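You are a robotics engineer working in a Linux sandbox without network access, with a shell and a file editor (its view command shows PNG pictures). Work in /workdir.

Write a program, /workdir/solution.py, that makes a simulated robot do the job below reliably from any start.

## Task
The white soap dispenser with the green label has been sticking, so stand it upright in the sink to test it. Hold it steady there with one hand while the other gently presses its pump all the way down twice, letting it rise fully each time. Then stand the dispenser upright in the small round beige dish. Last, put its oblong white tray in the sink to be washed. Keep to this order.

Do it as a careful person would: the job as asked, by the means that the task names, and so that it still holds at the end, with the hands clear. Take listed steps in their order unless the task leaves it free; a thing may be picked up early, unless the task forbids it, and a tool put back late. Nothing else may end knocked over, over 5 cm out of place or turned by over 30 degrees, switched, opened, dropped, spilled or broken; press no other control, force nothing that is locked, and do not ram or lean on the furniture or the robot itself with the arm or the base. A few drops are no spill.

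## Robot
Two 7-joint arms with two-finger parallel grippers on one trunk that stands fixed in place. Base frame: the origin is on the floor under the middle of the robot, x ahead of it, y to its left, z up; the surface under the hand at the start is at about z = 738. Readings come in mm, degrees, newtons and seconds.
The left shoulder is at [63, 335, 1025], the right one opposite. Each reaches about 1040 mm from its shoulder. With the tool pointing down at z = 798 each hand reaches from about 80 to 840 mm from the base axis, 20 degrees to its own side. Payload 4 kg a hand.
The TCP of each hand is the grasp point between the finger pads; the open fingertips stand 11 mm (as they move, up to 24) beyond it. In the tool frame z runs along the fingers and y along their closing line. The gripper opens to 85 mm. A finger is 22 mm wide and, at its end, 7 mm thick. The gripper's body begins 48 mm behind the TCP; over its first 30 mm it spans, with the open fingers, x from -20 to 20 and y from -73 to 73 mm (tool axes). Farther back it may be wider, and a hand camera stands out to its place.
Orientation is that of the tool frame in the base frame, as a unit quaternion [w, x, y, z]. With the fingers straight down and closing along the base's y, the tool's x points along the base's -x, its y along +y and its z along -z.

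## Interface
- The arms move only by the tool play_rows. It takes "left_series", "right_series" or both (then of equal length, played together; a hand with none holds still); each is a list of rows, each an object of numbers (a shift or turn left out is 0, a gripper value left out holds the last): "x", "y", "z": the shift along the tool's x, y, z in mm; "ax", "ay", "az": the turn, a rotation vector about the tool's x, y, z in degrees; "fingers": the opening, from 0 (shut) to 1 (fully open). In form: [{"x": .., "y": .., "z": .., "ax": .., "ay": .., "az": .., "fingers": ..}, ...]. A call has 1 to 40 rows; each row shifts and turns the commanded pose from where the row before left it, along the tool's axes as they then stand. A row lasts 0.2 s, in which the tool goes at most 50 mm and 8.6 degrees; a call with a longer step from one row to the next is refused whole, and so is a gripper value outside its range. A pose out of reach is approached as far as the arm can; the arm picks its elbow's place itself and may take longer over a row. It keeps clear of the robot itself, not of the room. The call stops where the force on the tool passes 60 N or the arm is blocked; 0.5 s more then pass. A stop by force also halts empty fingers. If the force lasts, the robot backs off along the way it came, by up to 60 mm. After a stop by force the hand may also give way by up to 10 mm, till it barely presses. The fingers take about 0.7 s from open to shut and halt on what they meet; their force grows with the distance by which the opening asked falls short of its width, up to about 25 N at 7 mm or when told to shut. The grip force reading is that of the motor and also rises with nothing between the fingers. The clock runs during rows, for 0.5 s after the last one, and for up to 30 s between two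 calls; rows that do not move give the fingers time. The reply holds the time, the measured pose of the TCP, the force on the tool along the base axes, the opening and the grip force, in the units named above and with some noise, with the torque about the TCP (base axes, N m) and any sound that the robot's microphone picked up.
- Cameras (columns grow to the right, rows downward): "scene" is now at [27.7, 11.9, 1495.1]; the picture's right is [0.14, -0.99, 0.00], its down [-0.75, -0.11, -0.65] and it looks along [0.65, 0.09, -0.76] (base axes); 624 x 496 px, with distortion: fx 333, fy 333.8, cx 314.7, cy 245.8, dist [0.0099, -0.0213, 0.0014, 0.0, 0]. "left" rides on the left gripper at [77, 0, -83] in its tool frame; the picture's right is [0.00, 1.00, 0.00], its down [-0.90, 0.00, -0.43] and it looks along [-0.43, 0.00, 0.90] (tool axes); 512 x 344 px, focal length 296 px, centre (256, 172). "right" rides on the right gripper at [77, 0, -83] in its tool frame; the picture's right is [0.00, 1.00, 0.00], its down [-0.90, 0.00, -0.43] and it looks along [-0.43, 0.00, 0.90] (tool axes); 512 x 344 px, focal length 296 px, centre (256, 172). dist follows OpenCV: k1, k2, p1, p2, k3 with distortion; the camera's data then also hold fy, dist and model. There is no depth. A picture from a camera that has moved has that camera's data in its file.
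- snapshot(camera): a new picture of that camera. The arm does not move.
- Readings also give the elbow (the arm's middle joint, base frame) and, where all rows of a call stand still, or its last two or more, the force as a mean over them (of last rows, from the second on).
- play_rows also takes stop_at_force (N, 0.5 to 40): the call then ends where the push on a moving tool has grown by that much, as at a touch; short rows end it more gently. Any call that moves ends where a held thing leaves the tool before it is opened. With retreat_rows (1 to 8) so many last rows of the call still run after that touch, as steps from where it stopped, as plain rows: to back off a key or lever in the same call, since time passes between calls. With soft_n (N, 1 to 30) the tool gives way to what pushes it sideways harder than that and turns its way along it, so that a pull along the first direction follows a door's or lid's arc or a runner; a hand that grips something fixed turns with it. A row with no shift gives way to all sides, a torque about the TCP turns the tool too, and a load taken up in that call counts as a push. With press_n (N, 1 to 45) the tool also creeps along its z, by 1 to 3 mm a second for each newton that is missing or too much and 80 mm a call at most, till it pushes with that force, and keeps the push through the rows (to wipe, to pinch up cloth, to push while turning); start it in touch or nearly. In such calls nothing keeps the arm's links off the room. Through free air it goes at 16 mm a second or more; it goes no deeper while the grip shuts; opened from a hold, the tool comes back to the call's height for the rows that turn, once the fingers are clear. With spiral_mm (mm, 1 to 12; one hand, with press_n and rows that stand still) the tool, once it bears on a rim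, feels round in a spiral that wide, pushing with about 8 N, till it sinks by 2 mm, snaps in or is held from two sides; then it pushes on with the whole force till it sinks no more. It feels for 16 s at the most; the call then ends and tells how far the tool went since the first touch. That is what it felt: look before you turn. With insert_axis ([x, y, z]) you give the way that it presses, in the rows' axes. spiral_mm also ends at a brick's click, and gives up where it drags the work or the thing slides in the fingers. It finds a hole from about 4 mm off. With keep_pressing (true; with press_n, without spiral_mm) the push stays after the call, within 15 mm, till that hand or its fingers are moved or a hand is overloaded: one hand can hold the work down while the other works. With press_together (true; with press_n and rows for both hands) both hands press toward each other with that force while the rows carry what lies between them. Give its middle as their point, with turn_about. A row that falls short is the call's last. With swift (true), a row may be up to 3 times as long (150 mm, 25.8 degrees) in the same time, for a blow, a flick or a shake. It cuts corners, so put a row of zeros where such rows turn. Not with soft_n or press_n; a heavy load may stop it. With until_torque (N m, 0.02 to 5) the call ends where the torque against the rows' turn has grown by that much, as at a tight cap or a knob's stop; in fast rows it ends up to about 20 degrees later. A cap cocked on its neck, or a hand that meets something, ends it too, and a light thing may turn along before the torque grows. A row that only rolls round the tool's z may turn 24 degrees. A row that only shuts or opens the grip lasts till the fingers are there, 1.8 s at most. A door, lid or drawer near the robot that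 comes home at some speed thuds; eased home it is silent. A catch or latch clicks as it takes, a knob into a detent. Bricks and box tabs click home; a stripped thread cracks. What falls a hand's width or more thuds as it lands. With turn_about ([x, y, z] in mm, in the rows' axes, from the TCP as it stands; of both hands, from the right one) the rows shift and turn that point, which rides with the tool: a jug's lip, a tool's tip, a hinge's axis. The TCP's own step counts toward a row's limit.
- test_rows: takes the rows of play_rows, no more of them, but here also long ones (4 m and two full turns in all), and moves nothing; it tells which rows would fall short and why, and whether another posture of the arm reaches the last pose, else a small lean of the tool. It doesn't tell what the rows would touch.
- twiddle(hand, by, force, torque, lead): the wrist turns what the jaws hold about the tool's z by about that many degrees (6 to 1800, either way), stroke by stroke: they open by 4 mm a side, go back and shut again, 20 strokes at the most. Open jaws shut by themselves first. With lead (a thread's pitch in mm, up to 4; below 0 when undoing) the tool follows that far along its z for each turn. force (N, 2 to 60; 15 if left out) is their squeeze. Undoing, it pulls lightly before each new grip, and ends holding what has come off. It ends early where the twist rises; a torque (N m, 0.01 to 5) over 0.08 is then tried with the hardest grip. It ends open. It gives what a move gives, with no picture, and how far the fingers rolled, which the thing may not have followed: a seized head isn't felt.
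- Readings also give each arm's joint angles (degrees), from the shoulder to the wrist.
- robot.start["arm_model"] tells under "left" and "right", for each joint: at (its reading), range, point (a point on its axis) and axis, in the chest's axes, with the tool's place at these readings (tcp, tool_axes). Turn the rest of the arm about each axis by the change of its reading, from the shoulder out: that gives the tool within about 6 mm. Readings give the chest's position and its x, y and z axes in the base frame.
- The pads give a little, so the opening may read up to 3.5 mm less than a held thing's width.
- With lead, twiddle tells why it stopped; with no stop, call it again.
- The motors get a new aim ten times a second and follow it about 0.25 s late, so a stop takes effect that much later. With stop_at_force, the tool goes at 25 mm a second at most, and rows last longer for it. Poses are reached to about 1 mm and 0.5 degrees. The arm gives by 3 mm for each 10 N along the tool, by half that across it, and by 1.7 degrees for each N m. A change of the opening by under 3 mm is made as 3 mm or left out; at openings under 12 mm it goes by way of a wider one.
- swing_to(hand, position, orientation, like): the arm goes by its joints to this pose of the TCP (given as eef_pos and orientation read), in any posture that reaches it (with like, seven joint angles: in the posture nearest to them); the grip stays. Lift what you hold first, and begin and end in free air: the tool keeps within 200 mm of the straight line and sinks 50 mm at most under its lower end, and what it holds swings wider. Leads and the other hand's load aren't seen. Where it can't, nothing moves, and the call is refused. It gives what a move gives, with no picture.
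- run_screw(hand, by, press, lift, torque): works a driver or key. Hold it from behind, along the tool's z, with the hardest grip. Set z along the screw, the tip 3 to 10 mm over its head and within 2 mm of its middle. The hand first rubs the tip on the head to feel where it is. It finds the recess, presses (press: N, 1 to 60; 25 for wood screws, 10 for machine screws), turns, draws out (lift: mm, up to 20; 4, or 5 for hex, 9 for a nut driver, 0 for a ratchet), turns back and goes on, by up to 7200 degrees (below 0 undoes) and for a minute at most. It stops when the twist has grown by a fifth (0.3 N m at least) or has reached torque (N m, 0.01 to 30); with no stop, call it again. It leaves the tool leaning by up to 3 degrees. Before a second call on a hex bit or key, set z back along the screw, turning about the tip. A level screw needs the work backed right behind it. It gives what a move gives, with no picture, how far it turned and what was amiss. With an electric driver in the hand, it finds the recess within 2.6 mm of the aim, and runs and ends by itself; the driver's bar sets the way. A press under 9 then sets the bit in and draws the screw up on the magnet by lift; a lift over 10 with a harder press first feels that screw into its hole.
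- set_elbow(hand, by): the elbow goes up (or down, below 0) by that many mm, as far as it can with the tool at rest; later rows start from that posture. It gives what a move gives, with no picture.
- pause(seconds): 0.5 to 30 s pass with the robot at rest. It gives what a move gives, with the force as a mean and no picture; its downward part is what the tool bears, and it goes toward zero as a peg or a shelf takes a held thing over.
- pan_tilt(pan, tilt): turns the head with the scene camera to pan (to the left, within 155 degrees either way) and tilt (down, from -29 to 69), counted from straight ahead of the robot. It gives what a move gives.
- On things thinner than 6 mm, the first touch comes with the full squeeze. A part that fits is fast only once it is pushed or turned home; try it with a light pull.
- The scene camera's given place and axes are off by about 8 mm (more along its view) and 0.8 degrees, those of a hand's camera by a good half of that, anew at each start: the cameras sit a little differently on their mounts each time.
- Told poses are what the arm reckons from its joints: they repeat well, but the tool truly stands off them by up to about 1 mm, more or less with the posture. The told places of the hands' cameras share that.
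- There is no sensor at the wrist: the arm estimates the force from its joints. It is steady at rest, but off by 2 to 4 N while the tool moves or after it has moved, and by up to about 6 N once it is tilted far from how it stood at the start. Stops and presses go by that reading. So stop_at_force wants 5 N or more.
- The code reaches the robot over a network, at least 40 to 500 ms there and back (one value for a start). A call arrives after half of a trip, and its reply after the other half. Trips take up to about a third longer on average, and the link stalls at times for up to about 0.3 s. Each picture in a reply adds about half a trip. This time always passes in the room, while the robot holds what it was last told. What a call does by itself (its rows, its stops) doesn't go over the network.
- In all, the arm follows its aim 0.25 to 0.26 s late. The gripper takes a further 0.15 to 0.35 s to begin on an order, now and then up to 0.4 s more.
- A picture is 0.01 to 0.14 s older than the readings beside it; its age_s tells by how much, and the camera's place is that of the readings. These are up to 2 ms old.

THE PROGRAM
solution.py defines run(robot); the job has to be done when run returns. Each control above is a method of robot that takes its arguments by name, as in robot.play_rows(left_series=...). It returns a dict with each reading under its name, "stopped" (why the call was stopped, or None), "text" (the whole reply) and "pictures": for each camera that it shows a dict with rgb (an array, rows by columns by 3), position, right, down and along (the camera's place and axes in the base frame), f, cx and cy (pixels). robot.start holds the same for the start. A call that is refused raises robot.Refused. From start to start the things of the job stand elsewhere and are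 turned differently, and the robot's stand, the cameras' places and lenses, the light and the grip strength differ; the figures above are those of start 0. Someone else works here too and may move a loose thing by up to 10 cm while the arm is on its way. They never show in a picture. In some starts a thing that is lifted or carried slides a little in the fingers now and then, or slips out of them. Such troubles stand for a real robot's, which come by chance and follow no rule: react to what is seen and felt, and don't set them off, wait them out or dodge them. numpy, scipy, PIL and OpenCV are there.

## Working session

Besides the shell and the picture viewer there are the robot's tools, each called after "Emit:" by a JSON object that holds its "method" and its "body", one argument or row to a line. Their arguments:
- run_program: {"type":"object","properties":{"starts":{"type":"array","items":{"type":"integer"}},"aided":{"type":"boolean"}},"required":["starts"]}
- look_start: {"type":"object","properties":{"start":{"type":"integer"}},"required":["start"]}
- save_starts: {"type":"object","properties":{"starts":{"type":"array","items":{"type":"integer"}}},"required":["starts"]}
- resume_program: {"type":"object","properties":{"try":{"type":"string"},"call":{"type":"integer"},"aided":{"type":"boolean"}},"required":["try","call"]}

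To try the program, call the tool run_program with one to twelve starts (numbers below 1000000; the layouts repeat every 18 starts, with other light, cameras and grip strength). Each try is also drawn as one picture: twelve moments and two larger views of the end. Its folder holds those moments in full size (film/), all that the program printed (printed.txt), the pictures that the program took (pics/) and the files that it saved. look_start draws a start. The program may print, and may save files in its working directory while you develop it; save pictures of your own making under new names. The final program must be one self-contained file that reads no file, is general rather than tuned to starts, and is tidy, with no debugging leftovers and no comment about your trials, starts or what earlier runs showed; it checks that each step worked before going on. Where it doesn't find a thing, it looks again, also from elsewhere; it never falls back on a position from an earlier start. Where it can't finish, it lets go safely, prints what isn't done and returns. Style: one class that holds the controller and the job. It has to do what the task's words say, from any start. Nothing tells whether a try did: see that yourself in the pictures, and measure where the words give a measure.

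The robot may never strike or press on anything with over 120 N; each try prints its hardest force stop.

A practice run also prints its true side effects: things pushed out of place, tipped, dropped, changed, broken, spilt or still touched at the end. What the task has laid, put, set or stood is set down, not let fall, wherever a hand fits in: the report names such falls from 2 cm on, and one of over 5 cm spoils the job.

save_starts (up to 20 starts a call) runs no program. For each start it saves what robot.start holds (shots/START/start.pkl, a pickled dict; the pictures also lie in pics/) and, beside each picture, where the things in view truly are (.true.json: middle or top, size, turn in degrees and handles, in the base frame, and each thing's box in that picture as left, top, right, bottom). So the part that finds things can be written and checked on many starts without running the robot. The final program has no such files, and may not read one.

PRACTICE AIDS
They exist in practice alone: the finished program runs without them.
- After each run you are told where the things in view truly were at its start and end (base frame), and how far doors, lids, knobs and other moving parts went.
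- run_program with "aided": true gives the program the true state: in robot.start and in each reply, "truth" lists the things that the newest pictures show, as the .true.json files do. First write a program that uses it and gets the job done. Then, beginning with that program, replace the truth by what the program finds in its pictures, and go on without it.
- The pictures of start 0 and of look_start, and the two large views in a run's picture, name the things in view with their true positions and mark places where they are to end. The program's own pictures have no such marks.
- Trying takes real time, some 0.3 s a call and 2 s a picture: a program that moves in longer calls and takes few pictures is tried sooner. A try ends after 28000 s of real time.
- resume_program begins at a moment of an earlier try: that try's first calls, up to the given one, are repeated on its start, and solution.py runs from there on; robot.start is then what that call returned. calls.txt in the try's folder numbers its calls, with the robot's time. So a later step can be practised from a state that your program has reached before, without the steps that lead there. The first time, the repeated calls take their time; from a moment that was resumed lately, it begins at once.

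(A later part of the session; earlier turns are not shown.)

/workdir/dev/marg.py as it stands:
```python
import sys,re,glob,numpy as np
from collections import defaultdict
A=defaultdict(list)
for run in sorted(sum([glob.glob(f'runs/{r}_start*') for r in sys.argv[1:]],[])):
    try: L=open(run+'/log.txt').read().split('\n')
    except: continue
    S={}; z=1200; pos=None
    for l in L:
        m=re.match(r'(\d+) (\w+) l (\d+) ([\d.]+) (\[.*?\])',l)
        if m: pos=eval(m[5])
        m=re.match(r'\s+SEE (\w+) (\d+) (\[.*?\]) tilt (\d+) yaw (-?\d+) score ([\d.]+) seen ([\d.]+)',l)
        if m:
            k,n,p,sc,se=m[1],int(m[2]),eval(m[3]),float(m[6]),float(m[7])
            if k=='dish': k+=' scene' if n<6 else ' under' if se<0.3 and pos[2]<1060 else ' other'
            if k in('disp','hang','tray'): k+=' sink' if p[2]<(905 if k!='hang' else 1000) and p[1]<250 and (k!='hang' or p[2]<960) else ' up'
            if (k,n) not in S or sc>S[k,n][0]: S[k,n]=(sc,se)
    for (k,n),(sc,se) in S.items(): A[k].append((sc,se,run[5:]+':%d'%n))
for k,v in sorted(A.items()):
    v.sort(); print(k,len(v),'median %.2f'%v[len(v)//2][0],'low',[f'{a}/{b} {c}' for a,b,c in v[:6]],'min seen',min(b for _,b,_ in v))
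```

```bash
cd /workdir; python3 dev/summ.py 044 | cut -c1-230; grep -n "#####" runs/044_start249/log.txt; awk '/^12[2-9] |^13[0-9] |^14[0-2] |#####|SEE tray/' runs/044_start249/log.txt | tail -30 | cut -c1-150; python3 dev/marg.py 044 | tail -20
```

```text
044_start245 sink [557.7, -181.6, 740.8] | pads 0.90 sink 0.78 dish 0.94 disp 0.84 held 0.85 tray 0.94 | maxerr 
    q [21, -2, -22, 39, -23, 19, -124] [60, 55, 38, 119, 150, 101, 136] press [(13, 913.0, 23), (12, 912.8, 24)] []
044_start246 sink [524.9, -157.0, 717.3] | pads 0.91 sink 0.77 dish 0.90 disp 0.76 held 0.85 tray 0.91 | maxerr 
    q [23, -2, -20, 36, -26, 32, -125] [63, 52, 42, 120, 152, 98, 136] press [(15, 912.9, 36), (15, 912.7, 35)] ['ink: the tray is no longer where it was seen.']
044_start247 sink [566.0, -161.4, 723.1] | pads 0.91 sink 0.73 dish 0.88 disp 0.82 held 0.76 tray 0.95 | maxerr 
    q [21, -3, -28, 40, -22, 24, -123] [59, 54, 39, 121, 152, 99, 137] press [(12, 913.8, 26), (12, 913.8, 25)] []
044_start248 sink [574.0, -166.5, 735.5] | pads 0.89 sink 0.76 dish 0.90 disp 0.85 held 0.90 tray 0.92 | maxerr 
    q [26, -3, -21, 37, -23, 19, -123] [60, 54, 38, 120, 151, 102, 136] press [(14, 913.3, 32), (14, 913.5, 29)] []
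044_start249 sink [555.3, -158.7, 746.8] | pads 0.91 sink 0.78 dish 0.92 disp 0.84 held 0.85 tray 0.34 | maxerr 
    q [23, -3, -24, 40, -22, 18, -124] [60, 54, 44, 118, 153, 99, 136] press [(14, 914.4, 32), (14, 914.4, 34)] ['dish: the dispenser slid down in the fingers.', 'he sink: the tray slipped out of the fingers.']
044_start250 sink [559.7, -160.1, 747.0] | pads 0.90 sink 0.76 dish 0.93 disp 0.82 held 0.87 tray 0.96 | maxerr 
    q [24, -2, -23, 39, -23, 18, -122] [58, 54, 38, 119, 153, 99, 136] press [(12, 914.2, 24), (11, 914.0, 22)] []
044_start251 sink [519.9, -168.6, 734.3] | pads 0.91 sink 0.75 dish 0.85 disp 0.76 held 0.80 tray 0.89 | maxerr 
    q [27, -2, -23, 38, -22, 21, -126] [61, 53, 38, 120, 151, 95, 136] press [(12, 913.2, 25), (12, 913.1, 24)] []
044_start252 sink [501.4, -131.1, 722.9] | pads 0.90 sink 0.73 dish 0.92 disp 0.79 held 0.79 tray 0.91 | maxerr 
    q [27, -3, -20, 38, -22, 18, -128] [64, 52, 39, 126, 155, 95, 136] press [(16, 913.9, 41), (16, 913.9, 41)] []
044_start253 sink [562.9, -145.6, 728.1] | pads 0.92 sink 0.75 dish 0.88 disp 0.80 held 0.81 tray 0.90 | maxerr 
    q [13, -2, -25, 40, -24, 19, -122] [58, 54, 38, 124, 154, 97, 136] press [(14, 913.8, 29), (14, 913.6, 32)] []
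044_start254 sink [512.4, -167.6, 738.8] | pads 0.92 sink 0.75 dish 0.91 disp 0.80 held 0.83 tray 0.85 | maxerr 
    q [25, -2, -24, 38, -22, 29, -129] [63, 54, 38, 128, 148, 99, 137] press [(15, 913.6, 36), (13, 913.6, 35)] []
044_start255 sink [563.7, -158.7, 736.0] | pads 0.92 sink 0.73 dish 0.89 disp 0.85 held 0.84 tray 0.92 | maxerr 
    q [23, -3, -24, 36, -22, 18, -122] [60, 56, 39, 123, 152, 100, 137] press [(15, 914.3, 38), (14, 914.3, 30)] ['ink: the tray is no longer where it was seen.']
044_start256 sink [517.0, -168.3, 744.8] | pads 0.93 sink 0.74 dish 0.89 disp 0.76 held 0.73 tray 0.90 | maxerr 
    q [28, -2, -13, 40, -24, 33, -126] [63, 54, 40, 121, 154, 95, 136] press [(15, 913.5, 39), (16, 913.4, 41)] []
126:##### Trying to stand the dispenser in the dish: the dispenser slid down in the fingers.
182:##### Trying to put the tray in the sink: the tray slipped out of the fingers.
201:##### The job is done.
   SEE tray 118 [800.1, 30.1, 917.8] tilt 0 yaw 90 score 0.95 seen 0.96 
   SEE tray 120 [799.3, 31.0, 918.7] tilt 0 yaw 90 score 0.95 seen 0.73 
122 snap left
   SEE tray 122 [798.6, 30.8, 918.9] tilt 0 yaw 90 score 0.93 seen 0.63 
123 play l 3 217.1 [744.9, 33.4, 969.6] F [-1.0, 0.8, -0.4] gap 18.4 q [33, 52, 23, 45, -17, 66, -106]  
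124 play l 9 219.6 [753.3, 33.3, 947.2] F [-0.8, 0.3, 0.9] gap 18.4 q [32, 53, 23, 46, -18, 63, -105]  
125 play l 1 220.9 [753.4, 33.0, 948.4] F [0.0, 0.0, 2.5] gap 4.0 q [32, 53, 23, 46, -18, 63, -106]  
126 play l 5 222.6 [753.1, 33.5, 987.8] F [-1.1, -0.4, -1.7] gap 4.0 q [32, 52, 23, 40, -17, 70, -106]  
127 play l 22 227.7 [522.2, -3.8, 804.6] F [0.6, 0.7, -1.4] gap 4.8 q [47, 45, 19, 89, -21, 40, -109]  
128 play l 15 230.7 [522.9, -3.5, 780.3] F [-0.1, -0.5, 3.2] gap 0.0 q [47, 47, 18, 90, -22, 37, -108]  12 (left hand): the force on the tool changed 
##### Trying to put the tray in the sink: the tray slipped out of the fingers.
129 play l 1 232.2 [521.8, -3.7, 779.3] F [-0.1, -0.1, 1.0] gap 18.0 q [47, 47, 18, 90, -22, 36, -108]  
130 play l 5 233.9 [512.8, 2.2, 848.2] F [0.4, -0.1, -0.7] gap 18.0 q [49, 40, 21, 90, -20, 44, -110]  
131 play l 13 237.2 [431.3, 132.0, 1209.5] F [-0.3, -0.7, 0.1] gap 18.0 q [53, 10, 28, 68, -1, 95, -116]  
132 swin l 0 238.4 [429.8, 130.0, 1209.9] F [-0.2, -0.6, 0.0] gap 18.0 q [60, 10, 36, 68, -1, 95, -115]  
133 play l 8 240.7 [643.4, 42.0, 1080.3] F [0.9, 0.4, 0.8] gap 70.8 q [56, 38, 37, 60, 3, 68, -123]  
134 snap left
   SEE tray 134 [798.8, 93.1, 919.0] tilt 0 yaw 90 score 0.47 seen 0.87 
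135 play l 3 244.0 [639.8, 0.2, 1080.1] F [0.7, 0.1, -1.5] gap 70.8 q [48, 29, 26, 72, -10, 50, -111]  
136 snap left
   SEE tray 136 [797.4, -42.5, 919.2] tilt 0 yaw 90 score 0.45 seen 1.00 
137 play l 5 248.1 [642.2, 129.7, 1079.2] F [-0.3, -2.2, 1.1] gap 70.8 q [58, 38, 44, 66, 10, 68, -123]  
138 snap left
   SEE tray 138 [779.0, 142.9, 918.6] tilt 0 yaw 89 score 0.34 seen 1.00 
139 play l 5 251.4 [537.2, 12.1, 1050.5] F [0.7, 1.0, 0.3] gap 70.8 q [53, 45, 33, 44, -7, 99, -119]  
140 snap left
   SEE tray 140 [564.3, -7.5, 737.1] tilt 0 yaw 90 score 0.97 seen 1.00 
141 play l 8 256.7 [430.5, 129.6, 1209.2] F [0.2, -0.6, -0.8] gap 70.8 q [58, 10, 34, 68, -1, 95, -115]  
142 swin l 0 270.1 [430.2, 130.2, 1209.5] F [0.2, -0.3, 0.6] gap 70.8 q [36, -2, -6, 86, 20, 74, 136]  
##### The job is done.
dish other 25 median 0.94 low ['0.88/0.53 044_start253:88', '0.88/0.58 044_start247:84', '0.89/0.63 044_start255:89', '0.89/0.68 044_start256:91', '0.89/0.72 044_start256:103', '0.9/0.67 044_start246:90'] min seen 0.35
dish scene 12 median 0.97 low ['0.92/1.0 044_start256:3', '0.94/1.0 044_start246:3', '0.94/1.0 044_start248:3', '0.94/1.0 044_start250:3', '0.95/1.0 044_start252:3', '0.96/1.0 044_start249:3'] min seen 1.0
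dish under 12 median 0.94 low ['0.85/0.17 044_start251:89', '0.88/0.07 044_start247:89', '0.91/0.18 044_start255:94', '0.92/0.11 044_start249:107', '0.92/0.15 044_start248:93', '0.93/0.1 044_start246:95'] min seen 0.05
disp sink 38 median 0.84 low ['0.76/0.75 044_start246:84', '0.76/0.75 044_start256:85', '0.76/0.78 044_start251:30', '0.77/0.74 044_start256:27', '0.78/0.74 044_start246:27', '0.79/0.75 044_start252:30'] min seen 0.71
disp up 72 median 0.92 low ['0.81/0.93 044_start251:8', '0.86/0.76 044_start251:14', '0.86/1.0 044_start253:8', '0.87/0.74 044_start253:14', '0.88/0.75 044_start256:101', '0.88/0.96 044_start256:8'] min seen 0.63
hang sink 26 median 0.85 low ['0.73/0.35 044_start256:20', '0.76/0.35 044_start247:82', '0.79/0.33 044_start252:20', '0.8/0.38 044_start251:82', '0.81/0.33 044_start252:90', '0.81/0.37 044_start253:86'] min seen 0.29
hang up 49 median 0.90 low ['0.82/0.34 044_start252:18', '0.82/0.36 044_start247:86', '0.82/0.38 044_start253:90', '0.83/0.36 044_start251:89', '0.84/0.38 044_start253:93', '0.86/0.36 044_start247:89'] min seen 0.29
pads 24 median 0.92 low ['0.89/1.0 044_start248:1', '0.9/0.89 044_start250:1', '0.9/0.93 044_start252:1', '0.9/0.94 044_start245:1', '0.91/0.93 044_start251:2', '0.91/0.95 044_start245:2'] min seen 0.89
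sink 12 median 0.75 low ['0.73/0.94 044_start247:3', '0.73/1.0 044_start252:3', '0.73/1.0 044_start255:3', '0.74/1.0 044_start256:3', '0.75/0.98 044_start254:3', '0.75/0.99 044_start251:3'] min seen 0.94
tray sink 12 median 0.95 low ['0.9/1.0 044_start251:114', '0.94/1.0 044_start245:115', '0.94/1.0 044_start252:124', '0.94/1.0 044_start253:118', '0.94/1.0 044_start256:121', '0.95/1.0 044_start246:130'] min seen 1.0
tray up 45 median 0.95 low ['0.34/1.0 044_start249:138', '0.45/1.0 044_start249:136', '0.47/0.87 044_start249:134', '0.85/0.62 044_start254:108', '0.89/0.94 044_start251:100', '0.9/0.98 044_start253:104'] min seen 0.54
```

```bash
cd /workdir; for s in 252 256 250; do grep " play r 2 " runs/044_start$s/log.txt | head -16 | sed -E 's/.*\[[-0-9.]+, [-0-9.]+, ([-0-9.]+)\] F \[[-0-9.]+, [-0-9.]+, ([-0-9.]+)\].*/\1:\2/' | tr '\n' ' '; echo; grep SAG runs/044_start$s/log.txt | tr '\n' ' '; echo; done
```

```text
926.9:2.6 925.3:6.1 923.7:9.7 922.3:13.5 920.7:16.7 919.3:20.4 918.3:22.0 917.9:23.6 916.9:25.0 916.6:26.7 915.5:28.7 915.0:30.1 914.2:32.0 913.9:35.2 913.9:38.2 913.9:40.8 
   SAG 56 0.5    SAG 58 0.5    SAG 79 0.0    SAG 81 0.0 
926.5:2.5 924.5:6.9 923.3:10.0 921.5:12.4 920.3:16.8 918.6:18.9 917.8:20.5 916.9:22.8 916.3:25.4 915.6:27.0 914.7:28.7 914.0:30.4 913.5:32.9 913.5:35.9 913.5:38.9 926.7:3.0 
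   SAG 55 -0.25    SAG 57 -0.25    SAG 78 0.0    SAG 80 0.25 
925.7:2.1 924.0:4.2 921.8:6.7 919.5:9.6 918.4:10.3 917.5:12.1 916.5:13.9 915.4:14.8 914.6:15.9 914.2:18.3 914.2:20.9 914.2:23.7 926.3:1.9 923.9:3.8 922.0:6.3 919.7:9.2 
   SAG 52 -0.25    SAG 54 -0.25    SAG 70 -0.25    SAG 72 -0.25 
```

View /workdir/runs/044_start249/film.png

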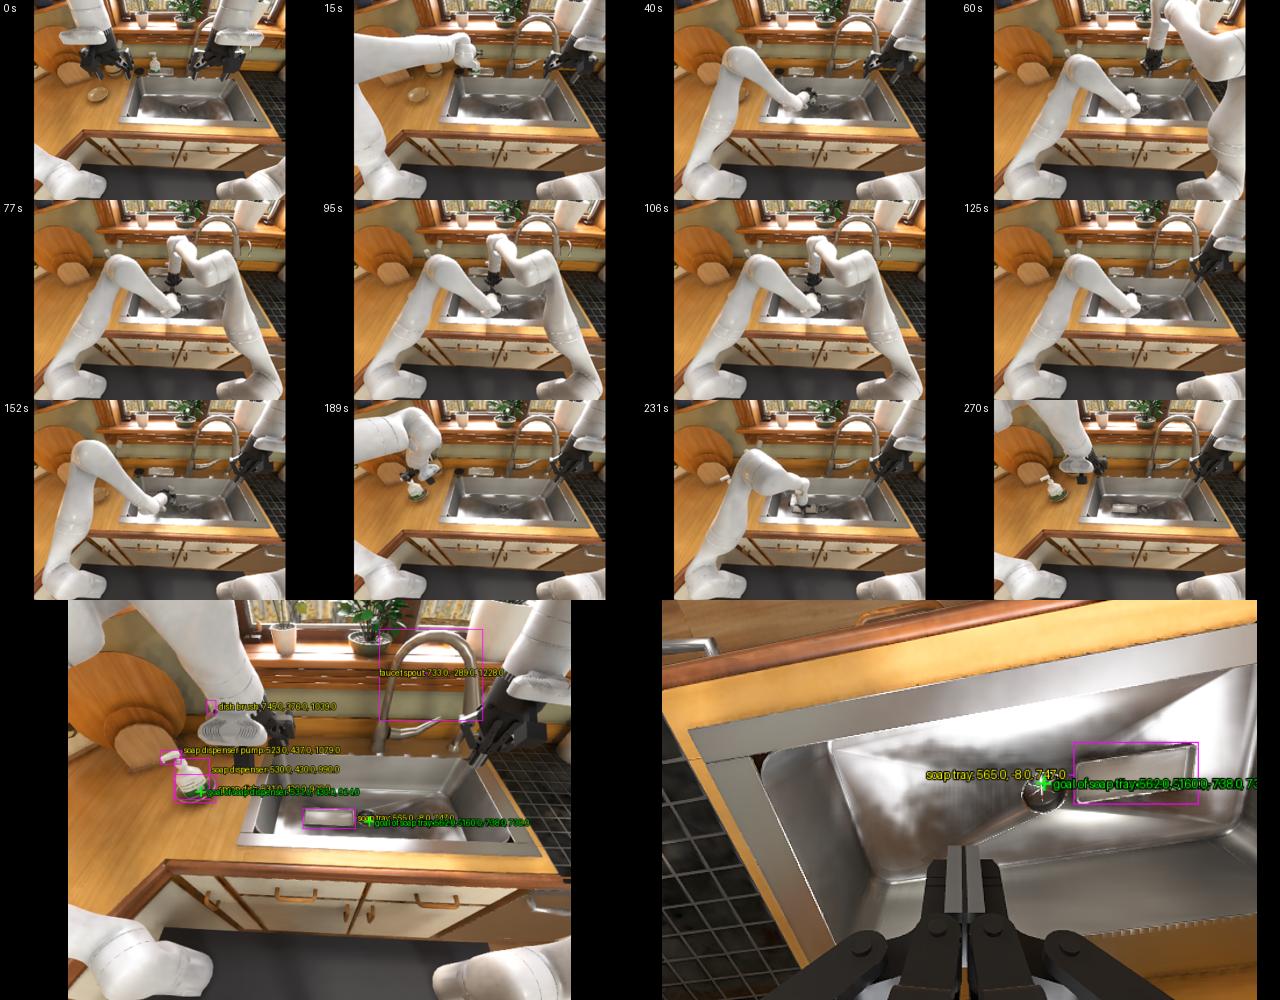

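```bash
cd /workdir; cat dev/vis.py dev/job.py > solution.py; python3 -m pyflakes solution.py 2>&1 | head; python3 -c "import ast;ast.parse(open('solution.py').read())"; grep -n "open(\|pickle\|truth\|start [0-9]" solution.py; wc -l solution.py
```

```text
python3.13: No module named pyflakes
919 solution.py
```

Emit:
{"method": "run_program", "body": {
  "starts": [257,258,259,260,261,262,263,264,265,266,267,268]
}}

```text
start 257: the program ran to its end; ended at 269 s after 150 calls; force stops 0; side effects: none; picture: runs/045_start257/film.png
truly, at the start (base frame, mm): soap dispenser middle [800.0, 75.0, 991.0], turned -90.0 degrees; kitchen sink top [562.0, -160.0, 738.0], turned 0.0 degrees; soap dispenser pump middle [800.0, 85.0, 1081.0], slid to -0.0 (shut 0.0, open 13.0); spoon dish middle [400.0, 428.0, 929.0], turned -171.0 degrees; soap tray middle [800.0, 30.0, 928.0], turned 0.0 degrees; faucet spout middle [733.0, -289.0, 1228.0], turned to 60.0 degrees (shut 0.0, open 60.0)
truly, at the end (base frame, mm): soap dispenser middle [401.0, 428.0, 990.0], turned -3.0 degrees; kitchen sink top [562.0, -160.0, 738.0], turned 0.0 degrees; soap dispenser pump middle [391.0, 428.0, 1079.0], slid to -0.0 (shut 0.0, open 13.0); spoon dish middle [400.0, 428.0, 929.0], turned -171.0 degrees; soap tray middle [567.0, -5.0, 747.0], turned -1.0 degrees; faucet spout middle [733.0, -289.0, 1228.0], turned to 60.0 degrees (shut 0.0, open 60.0); dish brush middle [745.0, 376.0, 1039.0], turned -135.0 degrees
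truly, parts that move: soap dispenser pump slides from 0 (shut) to 13 (open) mm: -0 at the start, -0 to 13 on the way, -0 at the end; faucet spout turns from 0 (shut) to 60 (open) degrees: 60 at the start, 60 to 60 on the way, 60 at the end; faucet lever turns from 0 (shut) to 45 (open) degrees: 0 at the start, 0 to 0 on the way, 0 at the end; sink window left crank turns from 0 (shut) to 720 (open) degrees: 0 at the start, 0 to 0 on the way, 0 at the end; left tip-out tray turns from 0 (shut) to 40 (open) degrees: -0 at the start, -0 to -0 on the way, -0 at the end; right tip-out tray turns from 0 (shut) to 40 (open) degrees: -0 at the start, -0 to -0 on the way, -0 at the end
Trying to stand the dispenser in the sink: the dispenser slid down in the fingers.
Trying to put the tray in the sink: the tray is no longer where it was seen.
The job is done.

start 258: the program ran to its end; ended at 216 s after 126 calls; force stops 0; side effects: none; picture: runs/045_start258/film.png
truly, at the start (base frame, mm): soap dispenser middle [800.0, 75.0, 991.0], turned -90.0 degrees; kitchen sink top [562.0, -160.0, 738.0], turned 0.0 degrees; soap dispenser pump middle [800.0, 85.0, 1081.0], slid to -0.0 (shut 0.0, open 13.0); spoon dish middle [502.0, 617.0, 929.0], turned -103.0 degrees; soap tray middle [800.0, 30.0, 928.0], turned 0.0 degrees; faucet spout middle [733.0, -289.0, 1228.0], turned to 60.0 degrees (shut 0.0, open 60.0)
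truly, at the end (base frame, mm): soap dispenser middle [502.0, 619.0, 990.0], turned -18.0 degrees; kitchen sink top [562.0, -160.0, 738.0], turned 0.0 degrees; soap dispenser pump middle [493.0, 622.0, 1079.0], slid to -0.0 (shut 0.0, open 13.0); spoon dish middle [502.0, 617.0, 929.0], turned -103.0 degrees; soap tray middle [572.0, -13.0, 747.0], turned 0.0 degrees; faucet spout middle [733.0, -289.0, 1228.0], turned to 60.0 degrees (shut 0.0, open 60.0); dish brush middle [745.0, 376.0, 1039.0], turned -135.0 degrees
truly, parts that move: soap dispenser pump slides from 0 (shut) to 13 (open) mm: -0 at the start, -0 to 13 on the way, -0 at the end; faucet spout turns from 0 (shut) to 60 (open) degrees: 60 at the start, 60 to 60 on the way, 60 at the end; faucet lever turns from 0 (shut) to 45 (open) degrees: 0 at the start, 0 to 0 on the way, 0 at the end; sink window left crank turns from 0 (shut) to 720 (open) degrees: 0 at the start, 0 to 0 on the way, 0 at the end; left tip-out tray turns from 0 (shut) to 40 (open) degrees: -0 at the start, -0 to -0 on the way, -0 at the end; right tip-out tray turns from 0 (shut) to 40 (open) degrees: -0 at the start, -0 to -0 on the way, -0 at the end
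The job is done.

start 259: the program ran to its end; ended at 200 s after 114 calls; force stops 0; side effects: none; picture: runs/045_start259/film.png
truly, at the start (base frame, mm): soap dispenser middle [735.0, -32.0, 991.0], turned 90.0 degrees; kitchen sink top [512.0, -160.0, 738.0], turned 0.0 degrees; soap dispenser pump middle [735.0, -42.0, 1081.0], slid to -0.0 (shut 0.0, open 13.0); spoon dish middle [422.0, 324.0, 929.0], turned -77.0 degrees; soap tray middle [735.0, 13.0, 928.0], turned -180.0 degrees; faucet spout middle [683.0, -289.0, 1228.0], turned to 60.0 degrees (shut 0.0, open 60.0)
truly, at the end (base frame, mm): soap dispenser middle [423.0, 324.0, 990.0], turned 165.0 degrees; kitchen sink top [512.0, -160.0, 738.0], turned 0.0 degrees; soap dispenser pump middle [432.0, 321.0, 1079.0], slid to -0.0 (shut 0.0, open 13.0); spoon dish middle [422.0, 324.0, 929.0], turned -77.0 degrees; soap tray middle [518.0, -21.0, 747.0], turned 179.0 degrees; faucet spout middle [683.0, -289.0, 1228.0], turned to 60.0 degrees (shut 0.0, open 60.0); dish brush middle [695.0, 376.0, 1039.0], turned -135.0 degrees; faucet lever middle [740.0, -283.0, 998.0], turned to 0.0 degrees (shut 0.0, open 45.0); pothos cutting middle [825.0, 141.0, 1340.0], turned 0.0 degrees; sink stopper middle [750.0, 205.0, 933.0], turned 0.0 degrees
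truly, parts that move: soap dispenser pump slides from 0 (shut) to 13 (open) mm: -0 at the start, -0 to 13 on the way, -0 at the end; faucet spout turns from 0 (shut) to 60 (open) degrees: 60 at the start, 60 to 60 on the way, 60 at the end; faucet lever turns from 0 (shut) to 45 (open) degrees: 0 at the start, 0 to 0 on the way, 0 at the end; sink window left crank turns from 0 (shut) to 720 (open) degrees: 0 at the start, 0 to 0 on the way, 0 at the end; left tip-out tray turns from 0 (shut) to 40 (open) degrees: -0 at the start, -0 to -0 on the way, -0 at the end; right tip-out tray turns from 0 (shut) to 40 (open) degrees: -0 at the start, -0 to -0 on the way, -0 at the end
The job is done.

start 260: the program ran to its end; ended at 254 s after 136 calls; force stops 0; side effects: none; picture: runs/045_start260/film.png
truly, at the start (base frame, mm): soap dispenser middle [790.0, -89.0, 991.0], turned 85.0 degrees; kitchen sink top [562.0, -160.0, 738.0], turned 0.0 degrees; soap dispenser pump middle [789.0, -99.0, 1081.0], slid to -0.0 (shut 0.0, open 13.0); spoon dish middle [371.0, 371.0, 929.0], turned -78.0 degrees; soap tray middle [794.0, -44.0, 928.0], turned 175.0 degrees; faucet spout middle [733.0, -289.0, 1228.0], turned to 60.0 degrees (shut 0.0, open 60.0)
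truly, at the end (base frame, mm): soap dispenser middle [372.0, 369.0, 990.0], turned -177.0 degrees; kitchen sink top [562.0, -160.0, 738.0], turned 0.0 degrees; soap dispenser pump middle [382.0, 370.0, 1079.0], slid to -0.0 (shut 0.0, open 13.0); spoon dish middle [371.0, 371.0, 929.0], turned -78.0 degrees; soap tray middle [556.0, -5.0, 747.0], turned 179.0 degrees; faucet spout middle [733.0, -289.0, 1228.0], turned to 60.0 degrees (shut 0.0, open 60.0); dish brush middle [745.0, 376.0, 1039.0], turned -135.0 degrees
truly, parts that move: soap dispenser pump slides from 0 (shut) to 13 (open) mm: -0 at the start, -0 to 13 on the way, -0 at the end; faucet spout turns from 0 (shut) to 60 (open) degrees: 60 at the start, 60 to 60 on the way, 60 at the end; faucet lever turns from 0 (shut) to 45 (open) degrees: 0 at the start, 0 to 0 on the way, 0 at the end; sink window left crank turns from 0 (shut) to 720 (open) degrees: 0 at the start, 0 to 0 on the way, 0 at the end; left tip-out tray turns from 0 (shut) to 40 (open) degrees: -0 at the start, -0 to -0 on the way, -0 at the end; right tip-out tray turns from 0 (shut) to 40 (open) degrees: -0 at the start, -0 to -0 on the way, -0 at the end
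Trying to stand the dispenser in the dish: the dispenser slid down in the fingers.
The job is done.

start 261: the program ran to its end; ended at 234 s after 136 calls; force stops 0; side effects: none; picture: runs/045_start261/film.png
truly, at the start (base frame, mm): soap dispenser middle [800.0, 75.0, 991.0], turned -90.0 degrees; kitchen sink top [562.0, -160.0, 738.0], turned 0.0 degrees; soap dispenser pump middle [800.0, 85.0, 1081.0], slid to -0.0 (shut 0.0, open 13.0); spoon dish middle [380.0, 500.0, 929.0], turned -147.0 degrees; soap tray middle [800.0, 30.0, 928.0], turned 0.0 degrees; faucet spout middle [733.0, -289.0, 1228.0], turned to 60.0 degrees (shut 0.0, open 60.0)
truly, at the end (base frame, mm): soap dispenser middle [380.0, 498.0, 990.0], turned 1.0 degrees; kitchen sink top [562.0, -160.0, 738.0], turned 0.0 degrees; soap dispenser pump middle [370.0, 497.0, 1079.0], slid to -0.0 (shut 0.0, open 13.0); spoon dish middle [380.0, 500.0, 929.0], turned -147.0 degrees; soap tray middle [567.0, 2.0, 747.0], turned -1.0 degrees; faucet spout middle [733.0, -289.0, 1228.0], turned to 60.0 degrees (shut 0.0, open 60.0); dish brush middle [745.0, 376.0, 1039.0], turned -135.0 degrees
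truly, parts that move: soap dispenser pump slides from 0 (shut) to 13 (open) mm: -0 at the start, -0 to 13 on the way, -0 at the end; faucet spout turns from 0 (shut) to 60 (open) degrees: 60 at the start, 60 to 60 on the way, 60 at the end; faucet lever turns from 0 (shut) to 45 (open) degrees: 0 at the start, 0 to 0 on the way, 0 at the end; sink window left crank turns from 0 (shut) to 720 (open) degrees: 0 at the start, 0 to 0 on the way, 0 at the end; left tip-out tray turns from 0 (shut) to 40 (open) degrees: -0 at the start, -0 to -0 on the way, -0 at the end; right tip-out tray turns from 0 (shut) to 40 (open) degrees: -0 at the start, -0 to -0 on the way, -0 at the end
Trying to put the tray in the sink: the tray slipped out of the fingers.
The job is done.

start 262: the program ran to its end; ended at 249 s after 123 calls; force stops 0; side effects: none; picture: runs/045_start262/film.png
truly, at the start (base frame, mm): soap dispenser middle [750.0, 75.0, 991.0], turned -90.0 degrees; kitchen sink top [512.0, -160.0, 738.0], turned 0.0 degrees; soap dispenser pump middle [750.0, 85.0, 1081.0], slid to -0.0 (shut 0.0, open 13.0); spoon dish middle [382.0, 451.0, 929.0], turned -47.0 degrees; soap tray middle [750.0, 30.0, 928.0], turned 0.0 degrees; faucet spout middle [683.0, -289.0, 1228.0], turned to 60.0 degrees (shut 0.0, open 60.0)
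truly, at the end (base frame, mm): soap dispenser middle [383.0, 450.0, 990.0], turned -8.0 degrees; kitchen sink top [512.0, -160.0, 738.0], turned 0.0 degrees; soap dispenser pump middle [373.0, 451.0, 1079.0], slid to -0.0 (shut 0.0, open 13.0); spoon dish middle [382.0, 451.0, 929.0], turned -47.0 degrees; soap tray middle [510.0, -8.0, 747.0], turned -1.0 degrees; faucet spout middle [683.0, -289.0, 1228.0], turned to 60.0 degrees (shut 0.0, open 60.0); dish brush middle [695.0, 376.0, 1039.0], turned -135.0 degrees; faucet lever middle [740.0, -283.0, 998.0], turned to 0.0 degrees (shut 0.0, open 45.0); pothos cutting middle [825.0, 141.0, 1340.0], turned 0.0 degrees; sink stopper middle [750.0, 205.0, 933.0], turned 0.0 degrees
truly, parts that move: soap dispenser pump slides from 0 (shut) to 13 (open) mm: -0 at the start, -0 to 13 on the way, -0 at the end; faucet spout turns from 0 (shut) to 60 (open) degrees: 60 at the start, 60 to 60 on the way, 60 at the end; faucet lever turns from 0 (shut) to 45 (open) degrees: 0 at the start, 0 to 0 on the way, 0 at the end; sink window left crank turns from 0 (shut) to 720 (open) degrees: 0 at the start, 0 to 0 on the way, 0 at the end; left tip-out tray turns from 0 (shut) to 40 (open) degrees: -0 at the start, -0 to -0 on the way, -0 at the end; right tip-out tray turns from 0 (shut) to 40 (open) degrees: -0 at the start, -0 to -0 on the way, -0 at the end
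The job is done.

start 263: the program ran to its end; ended at 212 s after 116 calls; force stops 0; side effects: none; picture: runs/045_start263/film.png
truly, at the start (base frame, mm): soap dispenser middle [800.0, 75.0, 991.0], turned -90.0 degrees; kitchen sink top [562.0, -160.0, 738.0], turned 0.0 degrees; soap dispenser pump middle [800.0, 85.0, 1081.0], slid to -0.0 (shut 0.0, open 13.0); spoon dish middle [505.0, 543.0, 929.0], turned 69.0 degrees; soap tray middle [800.0, 30.0, 928.0], turned 0.0 degrees; faucet spout middle [733.0, -289.0, 1228.0], turned to 60.0 degrees (shut 0.0, open 60.0)
truly, at the end (base frame, mm): soap dispenser middle [505.0, 544.0, 990.0], turned -22.0 degrees; kitchen sink top [562.0, -160.0, 738.0], turned 0.0 degrees; soap dispenser pump middle [496.0, 548.0, 1079.0], slid to -0.0 (shut 0.0, open 13.0); spoon dish middle [505.0, 543.0, 929.0], turned 68.0 degrees; soap tray middle [566.0, -5.0, 747.0], turned 0.0 degrees; faucet spout middle [733.0, -289.0, 1228.0], turned to 60.0 degrees (shut 0.0, open 60.0); dish brush middle [745.0, 376.0, 1039.0], turned -135.0 degrees
truly, parts that move: soap dispenser pump slides from 0 (shut) to 13 (open) mm: -0 at the start, -0 to 13 on the way, -0 at the end; faucet spout turns from 0 (shut) to 60 (open) degrees: 60 at the start, 60 to 60 on the way, 60 at the end; faucet lever turns from 0 (shut) to 45 (open) degrees: 0 at the start, 0 to 0 on the way, 0 at the end; sink window left crank turns from 0 (shut) to 720 (open) degrees: 0 at the start, 0 to 0 on the way, 0 at the end; left tip-out tray turns from 0 (shut) to 40 (open) degrees: -0 at the start, -0 to -0 on the way, -0 at the end; right tip-out tray turns from 0 (shut) to 40 (open) degrees: -0 at the start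, -0 to -0 on the way, -0 at the end
The job is done.

start 264: the program ran to its end; ended at 222 s after 120 calls; force stops 0; side effects: none; picture: runs/045_start264/film.png
truly, at the start (base frame, mm): soap dispenser middle [747.0, -34.0, 991.0], turned 96.0 degrees; kitchen sink top [512.0, -160.0, 738.0], turned 0.0 degrees; soap dispenser pump middle [748.0, -44.0, 1081.0], slid to -0.0 (shut 0.0, open 13.0); spoon dish middle [422.0, 357.0, 929.0], turned -106.0 degrees; soap tray middle [742.0, 11.0, 928.0], turned -174.0 degrees; faucet spout middle [683.0, -289.0, 1228.0], turned to 60.0 degrees (shut 0.0, open 60.0)
truly, at the end (base frame, mm): soap dispenser middle [422.0, 357.0, 990.0], turned 168.0 degrees; kitchen sink top [512.0, -160.0, 738.0], turned 0.0 degrees; soap dispenser pump middle [432.0, 355.0, 1079.0], slid to -0.0 (shut 0.0, open 13.0); spoon dish middle [422.0, 357.0, 929.0], turned -106.0 degrees; soap tray middle [513.0, -15.0, 747.0], turned 179.0 degrees; faucet spout middle [683.0, -289.0, 1228.0], turned to 60.0 degrees (shut 0.0, open 60.0); dish brush middle [695.0, 376.0, 1039.0], turned -135.0 degrees; faucet lever middle [740.0, -283.0, 998.0], turned to 0.0 degrees (shut 0.0, open 45.0); pothos cutting middle [825.0, 141.0, 1340.0], turned 0.0 degrees; sink stopper middle [750.0, 205.0, 933.0], turned 0.0 degrees
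truly, parts that move: soap dispenser pump slides from 0 (shut) to 13 (open) mm: -0 at the start, -0 to 13 on the way, -0 at the end; faucet spout turns from 0 (shut) to 60 (open) degrees: 60 at the start, 60 to 60 on the way, 60 at the end; faucet lever turns from 0 (shut) to 45 (open) degrees: 0 at the start, 0 to 0 on the way, 0 at the end; sink window left crank turns from 0 (shut) to 720 (open) degrees: 0 at the start, 0 to 0 on the way, 0 at the end; left tip-out tray turns from 0 (shut) to 40 (open) degrees: -0 at the start, -0 to -0 on the way, -0 at the end; right tip-out tray turns from 0 (shut) to 40 (open) degrees: -0 at the start, -0 to -0 on the way, -0 at the end
The job is done.

start 265: the program ran to its end; ended at 248 s after 120 calls; force stops 0; side effects: none; picture: runs/045_start265/film.png
truly, at the start (base frame, mm): soap dispenser middle [800.0, 75.0, 991.0], turned -90.0 degrees; kitchen sink top [562.0, -160.0, 738.0], turned 0.0 degrees; soap dispenser pump middle [800.0, 85.0, 1081.0], slid to -0.0 (shut 0.0, open 13.0); spoon dish middle [478.0, 508.0, 929.0], turned -47.0 degrees; soap tray middle [800.0, 30.0, 928.0], turned 0.0 degrees; faucet spout middle [733.0, -289.0, 1228.0], turned to 60.0 degrees (shut 0.0, open 60.0)
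truly, at the end (base frame, mm): soap dispenser middle [478.0, 510.0, 990.0], turned -22.0 degrees; kitchen sink top [562.0, -160.0, 738.0], turned 0.0 degrees; soap dispenser pump middle [469.0, 513.0, 1079.0], slid to -0.0 (shut 0.0, open 13.0); spoon dish middle [478.0, 508.0, 929.0], turned -47.0 degrees; soap tray middle [574.0, -4.0, 747.0], turned 0.0 degrees; faucet spout middle [733.0, -289.0, 1228.0], turned to 60.0 degrees (shut 0.0, open 60.0); dish brush middle [745.0, 376.0, 1039.0], turned -135.0 degrees
truly, parts that move: soap dispenser pump slides from 0 (shut) to 13 (open) mm: -0 at the start, -0 to 13 on the way, -0 at the end; faucet spout turns from 0 (shut) to 60 (open) degrees: 60 at the start, 60 to 60 on the way, 60 at the end; faucet lever turns from 0 (shut) to 45 (open) degrees: 0 at the start, 0 to 0 on the way, 0 at the end; sink window left crank turns from 0 (shut) to 720 (open) degrees: 0 at the start, 0 to 0 on the way, 0 at the end; left tip-out tray turns from 0 (shut) to 40 (open) degrees: -0 at the start, -0 to -0 on the way, -0 at the end; right tip-out tray turns from 0 (shut) to 40 (open) degrees: -0 at the start, -0 to -0 on the way, -0 at the end
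The job is done.

start 266: the program ran to its end; ended at 269 s after 120 calls; force stops 0; side effects: none; picture: runs/045_start266/film.png
truly, at the start (base frame, mm): soap dispenser middle [800.0, 75.0, 991.0], turned -90.0 degrees; kitchen sink top [562.0, -160.0, 738.0], turned 0.0 degrees; soap dispenser pump middle [800.0, 85.0, 1081.0], slid to -0.0 (shut 0.0, open 13.0); spoon dish middle [496.0, 535.0, 929.0], turned -101.0 degrees; soap tray middle [800.0, 30.0, 928.0], turned 0.0 degrees; faucet spout middle [733.0, -289.0, 1228.0], turned to 60.0 degrees (shut 0.0, open 60.0)
truly, at the end (base frame, mm): soap dispenser middle [496.0, 536.0, 990.0], turned -20.0 degrees; kitchen sink top [562.0, -160.0, 738.0], turned 0.0 degrees; soap dispenser pump middle [487.0, 539.0, 1079.0], slid to -0.0 (shut 0.0, open 13.0); spoon dish middle [496.0, 535.0, 929.0], turned -101.0 degrees; soap tray middle [579.0, -21.0, 747.0], turned 0.0 degrees; faucet spout middle [733.0, -289.0, 1228.0], turned to 60.0 degrees (shut 0.0, open 60.0); dish brush middle [745.0, 376.0, 1039.0], turned -135.0 degrees
truly, parts that move: soap dispenser pump slides from 0 (shut) to 13 (open) mm: -0 at the start, -0 to 13 on the way, -0 at the end; faucet spout turns from 0 (shut) to 60 (open) degrees: 60 at the start, 60 to 60 on the way, 60 at the end; faucet lever turns from 0 (shut) to 45 (open) degrees: 0 at the start, 0 to 0 on the way, 0 at the end; sink window left crank turns from 0 (shut) to 720 (open) degrees: 0 at the start, 0 to 0 on the way, 0 at the end; left tip-out tray turns from 0 (shut) to 40 (open) degrees: -0 at the start, -0 to -0 on the way, -0 at the end; right tip-out tray turns from 0 (shut) to 40 (open) degrees: -0 at the start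, -0 to -0 on the way, -0 at the end
The job is done.

start 267: the program ran to its end; ended at 222 s after 125 calls; force stops 0; side effects: none; picture: runs/045_start267/film.png
truly, at the start (base frame, mm): soap dispenser middle [800.0, 75.0, 991.0], turned -90.0 degrees; kitchen sink top [562.0, -160.0, 738.0], turned 0.0 degrees; soap dispenser pump middle [800.0, 85.0, 1081.0], slid to -0.0 (shut 0.0, open 13.0); spoon dish middle [531.0, 430.0, 929.0], turned -94.0 degrees; soap tray middle [800.0, 30.0, 928.0], turned 0.0 degrees; faucet spout middle [733.0, -289.0, 1228.0], turned to 60.0 degrees (shut 0.0, open 60.0)
truly, at the end (base frame, mm): soap dispenser middle [531.0, 432.0, 990.0], turned -30.0 degrees; kitchen sink top [562.0, -160.0, 738.0], turned 0.0 degrees; soap dispenser pump middle [522.0, 437.0, 1079.0], slid to -0.0 (shut 0.0, open 13.0); spoon dish middle [531.0, 430.0, 929.0], turned -94.0 degrees; soap tray middle [560.0, -9.0, 747.0], turned -1.0 degrees; faucet spout middle [733.0, -289.0, 1228.0], turned to 60.0 degrees (shut 0.0, open 60.0)
truly, parts that move: soap dispenser pump slides from 0 (shut) to 13 (open) mm: -0 at the start, -0 to 13 on the way, -0 at the end; faucet spout turns from 0 (shut) to 60 (open) degrees: 60 at the start, 60 to 60 on the way, 60 at the end; faucet lever turns from 0 (shut) to 45 (open) degrees: 0 at the start, 0 to 0 on the way, 0 at the end; sink window left crank turns from 0 (shut) to 720 (open) degrees: 0 at the start, 0 to 0 on the way, 0 at the end; left tip-out tray turns from 0 (shut) to 40 (open) degrees: -0 at the start, -0 to -0 on the way, -0 at the end; right tip-out tray turns from 0 (shut) to 40 (open) degrees: -0 at the start, -0 to -0 on the way, -0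 at the end
The job is done.

start 268: the program ran to its end; ended at 219 s after 125 calls; force stops 0; side effects: none; picture: runs/045_start268/film.png
truly, at the start (base frame, mm): soap dispenser middle [800.0, 75.0, 991.0], turned -90.0 degrees; kitchen sink top [562.0, -160.0, 738.0], turned 0.0 degrees; soap dispenser pump middle [800.0, 85.0, 1081.0], slid to -0.0 (shut 0.0, open 13.0); spoon dish middle [502.0, 418.0, 929.0], turned -85.0 degrees; soap tray middle [800.0, 30.0, 928.0], turned 0.0 degrees; faucet spout middle [733.0, -289.0, 1228.0], turned to 60.0 degrees (shut 0.0, open 60.0)
truly, at the end (base frame, mm): soap dispenser middle [501.0, 419.0, 990.0], turned -27.0 degrees; kitchen sink top [562.0, -160.0, 738.0], turned 0.0 degrees; soap dispenser pump middle [492.0, 424.0, 1079.0], slid to -0.0 (shut 0.0, open 13.0); spoon dish middle [502.0, 418.0, 929.0], turned -85.0 degrees; soap tray middle [572.0, -26.0, 747.0], turned -1.0 degrees; faucet spout middle [733.0, -289.0, 1228.0], turned to 60.0 degrees (shut 0.0, open 60.0); dish brush middle [745.0, 376.0, 1039.0], turned -135.0 degrees
truly, parts that move: soap dispenser pump slides from 0 (shut) to 13 (open) mm: -0 at the start, -0 to 13 on the way, -0 at the end; faucet spout turns from 0 (shut) to 60 (open) degrees: 60 at the start, 60 to 60 on the way, 60 at the end; faucet lever turns from 0 (shut) to 45 (open) degrees: 0 at the start, 0 to 0 on the way, 0 at the end; sink window left crank turns from 0 (shut) to 720 (open) degrees: 0 at the start, 0 to 0 on the way, 0 at the end; left tip-out tray turns from 0 (shut) to 40 (open) degrees: -0 at the start, -0 to -0 on the way, -0 at the end; right tip-out tray turns from 0 (shut) to 40 (open) degrees: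 -0 at the start, -0 to -0 on the way, -0 at the end
The job is done.
```

```bash
cd /workdir; d=runs/045_start261; ls $d; sed -n 104,136p $d/calls.txt | tr '\n' ';'; echo; ls $d/pics | grep png | tail -12; ls $d/film; grep -h "slipped out" runs/0[34]*/log.txt | sort | uniq -c; for f in $(grep -l "tray slipped out" runs/0[234]*/log.txt); do echo $f; grep -B4 "tray slipped out" $f | cut -c1-130; done
```

```text
calls.txt
film
film.png
pics
printed.txt
solution.py
104 164.2 s swing_to;105 166.5 s play_rows;106 166.6 s snapshot;107 169.9 s play_rows;108 170.0 s snapshot;109 171.5 s play_rows;110 171.6 s snapshot;111 173.6 s play_rows;112 175.9 s play_rows;113 177.1 s play_rows;114 178.7 s play_rows;115 179.8 s play_rows;116 181.4 s play_rows;117 185.1 s play_rows;118 187.0 s swing_to;119 189.2 s play_rows;120 189.4 s snapshot;121 192.7 s play_rows;122 192.8 s snapshot;123 194.5 s play_rows;124 194.5 s snapshot;125 196.6 s play_rows;126 198.9 s play_rows;127 200.2 s play_rows;128 201.8 s play_rows;129 206.8 s play_rows;130 210.6 s play_rows;131 211.7 s play_rows;132 213.4 s play_rows;133 215.4 s play_rows;134 215.5 s snapshot;135 220.0 s play_rows;136 233.5 s swing_to;
109_left.png
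111_left.png
115_left.png
120_left.png
123_left.png
128_left.png
130_left.png
132_left.png
144_left.png
146_left.png
148_left.png
160_left.png
00_0s.png
01_13s.png
02_29s.png
03_47s.png
04_66s.png
05_80s.png
06_97s.png
07_111s.png
08_138s.png
09_174s.png
10_197s.png
11_234s.png
      2 ##### Trying to put the tray in the sink: the tray slipped out of the fingers.
      1 ##### Trying to stand the dispenser in the dish: the dispenser slipped out of the fingers.
runs/033_start37/log.txt
114 play l 3 199.3 [746.0, 32.0, 970.2] F [1.2, -0.9, 1.7] gap 17.9 q [33, 52, 24, 44, -18, 66, -106]  
115 play l 9 201.8 [754.8, 29.3, 946.5] F [0.0, 0.3, 2.3] gap 17.6 q [32, 54, 23, 44, -18, 64, -106]  
116 play l 1 203.2 [754.3, 28.9, 947.2] F [-1.2, -1.1, 2.1] gap 4.0 q [33, 54, 23, 45, -18, 64, -106]  
117 play l 5 204.9 [754.6, 30.4, 982.9] F [0.9, -0.5, -1.8] gap 0.0 q [32, 53, 24, 40, -17, 69, -107]  5 (left hand): the held thi
##### Trying to put the tray in the sink: the tray slipped out of the fingers.
runs/044_start249/log.txt
125 play l 1 220.9 [753.4, 33.0, 948.4] F [0.0, 0.0, 2.5] gap 4.0 q [32, 53, 23, 46, -18, 63, -106]  
126 play l 5 222.6 [753.1, 33.5, 987.8] F [-1.1, -0.4, -1.7] gap 4.0 q [32, 52, 23, 40, -17, 70, -106]  
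127 play l 22 227.7 [522.2, -3.8, 804.6] F [0.6, 0.7, -1.4] gap 4.8 q [47, 45, 19, 89, -21, 40, -109]  
128 play l 15 230.7 [522.9, -3.5, 780.3] F [-0.1, -0.5, 3.2] gap 0.0 q [47, 47, 18, 90, -22, 37, -108]  12 (left hand): the force 
##### Trying to put the tray in the sink: the tray slipped out of the fingers.
```

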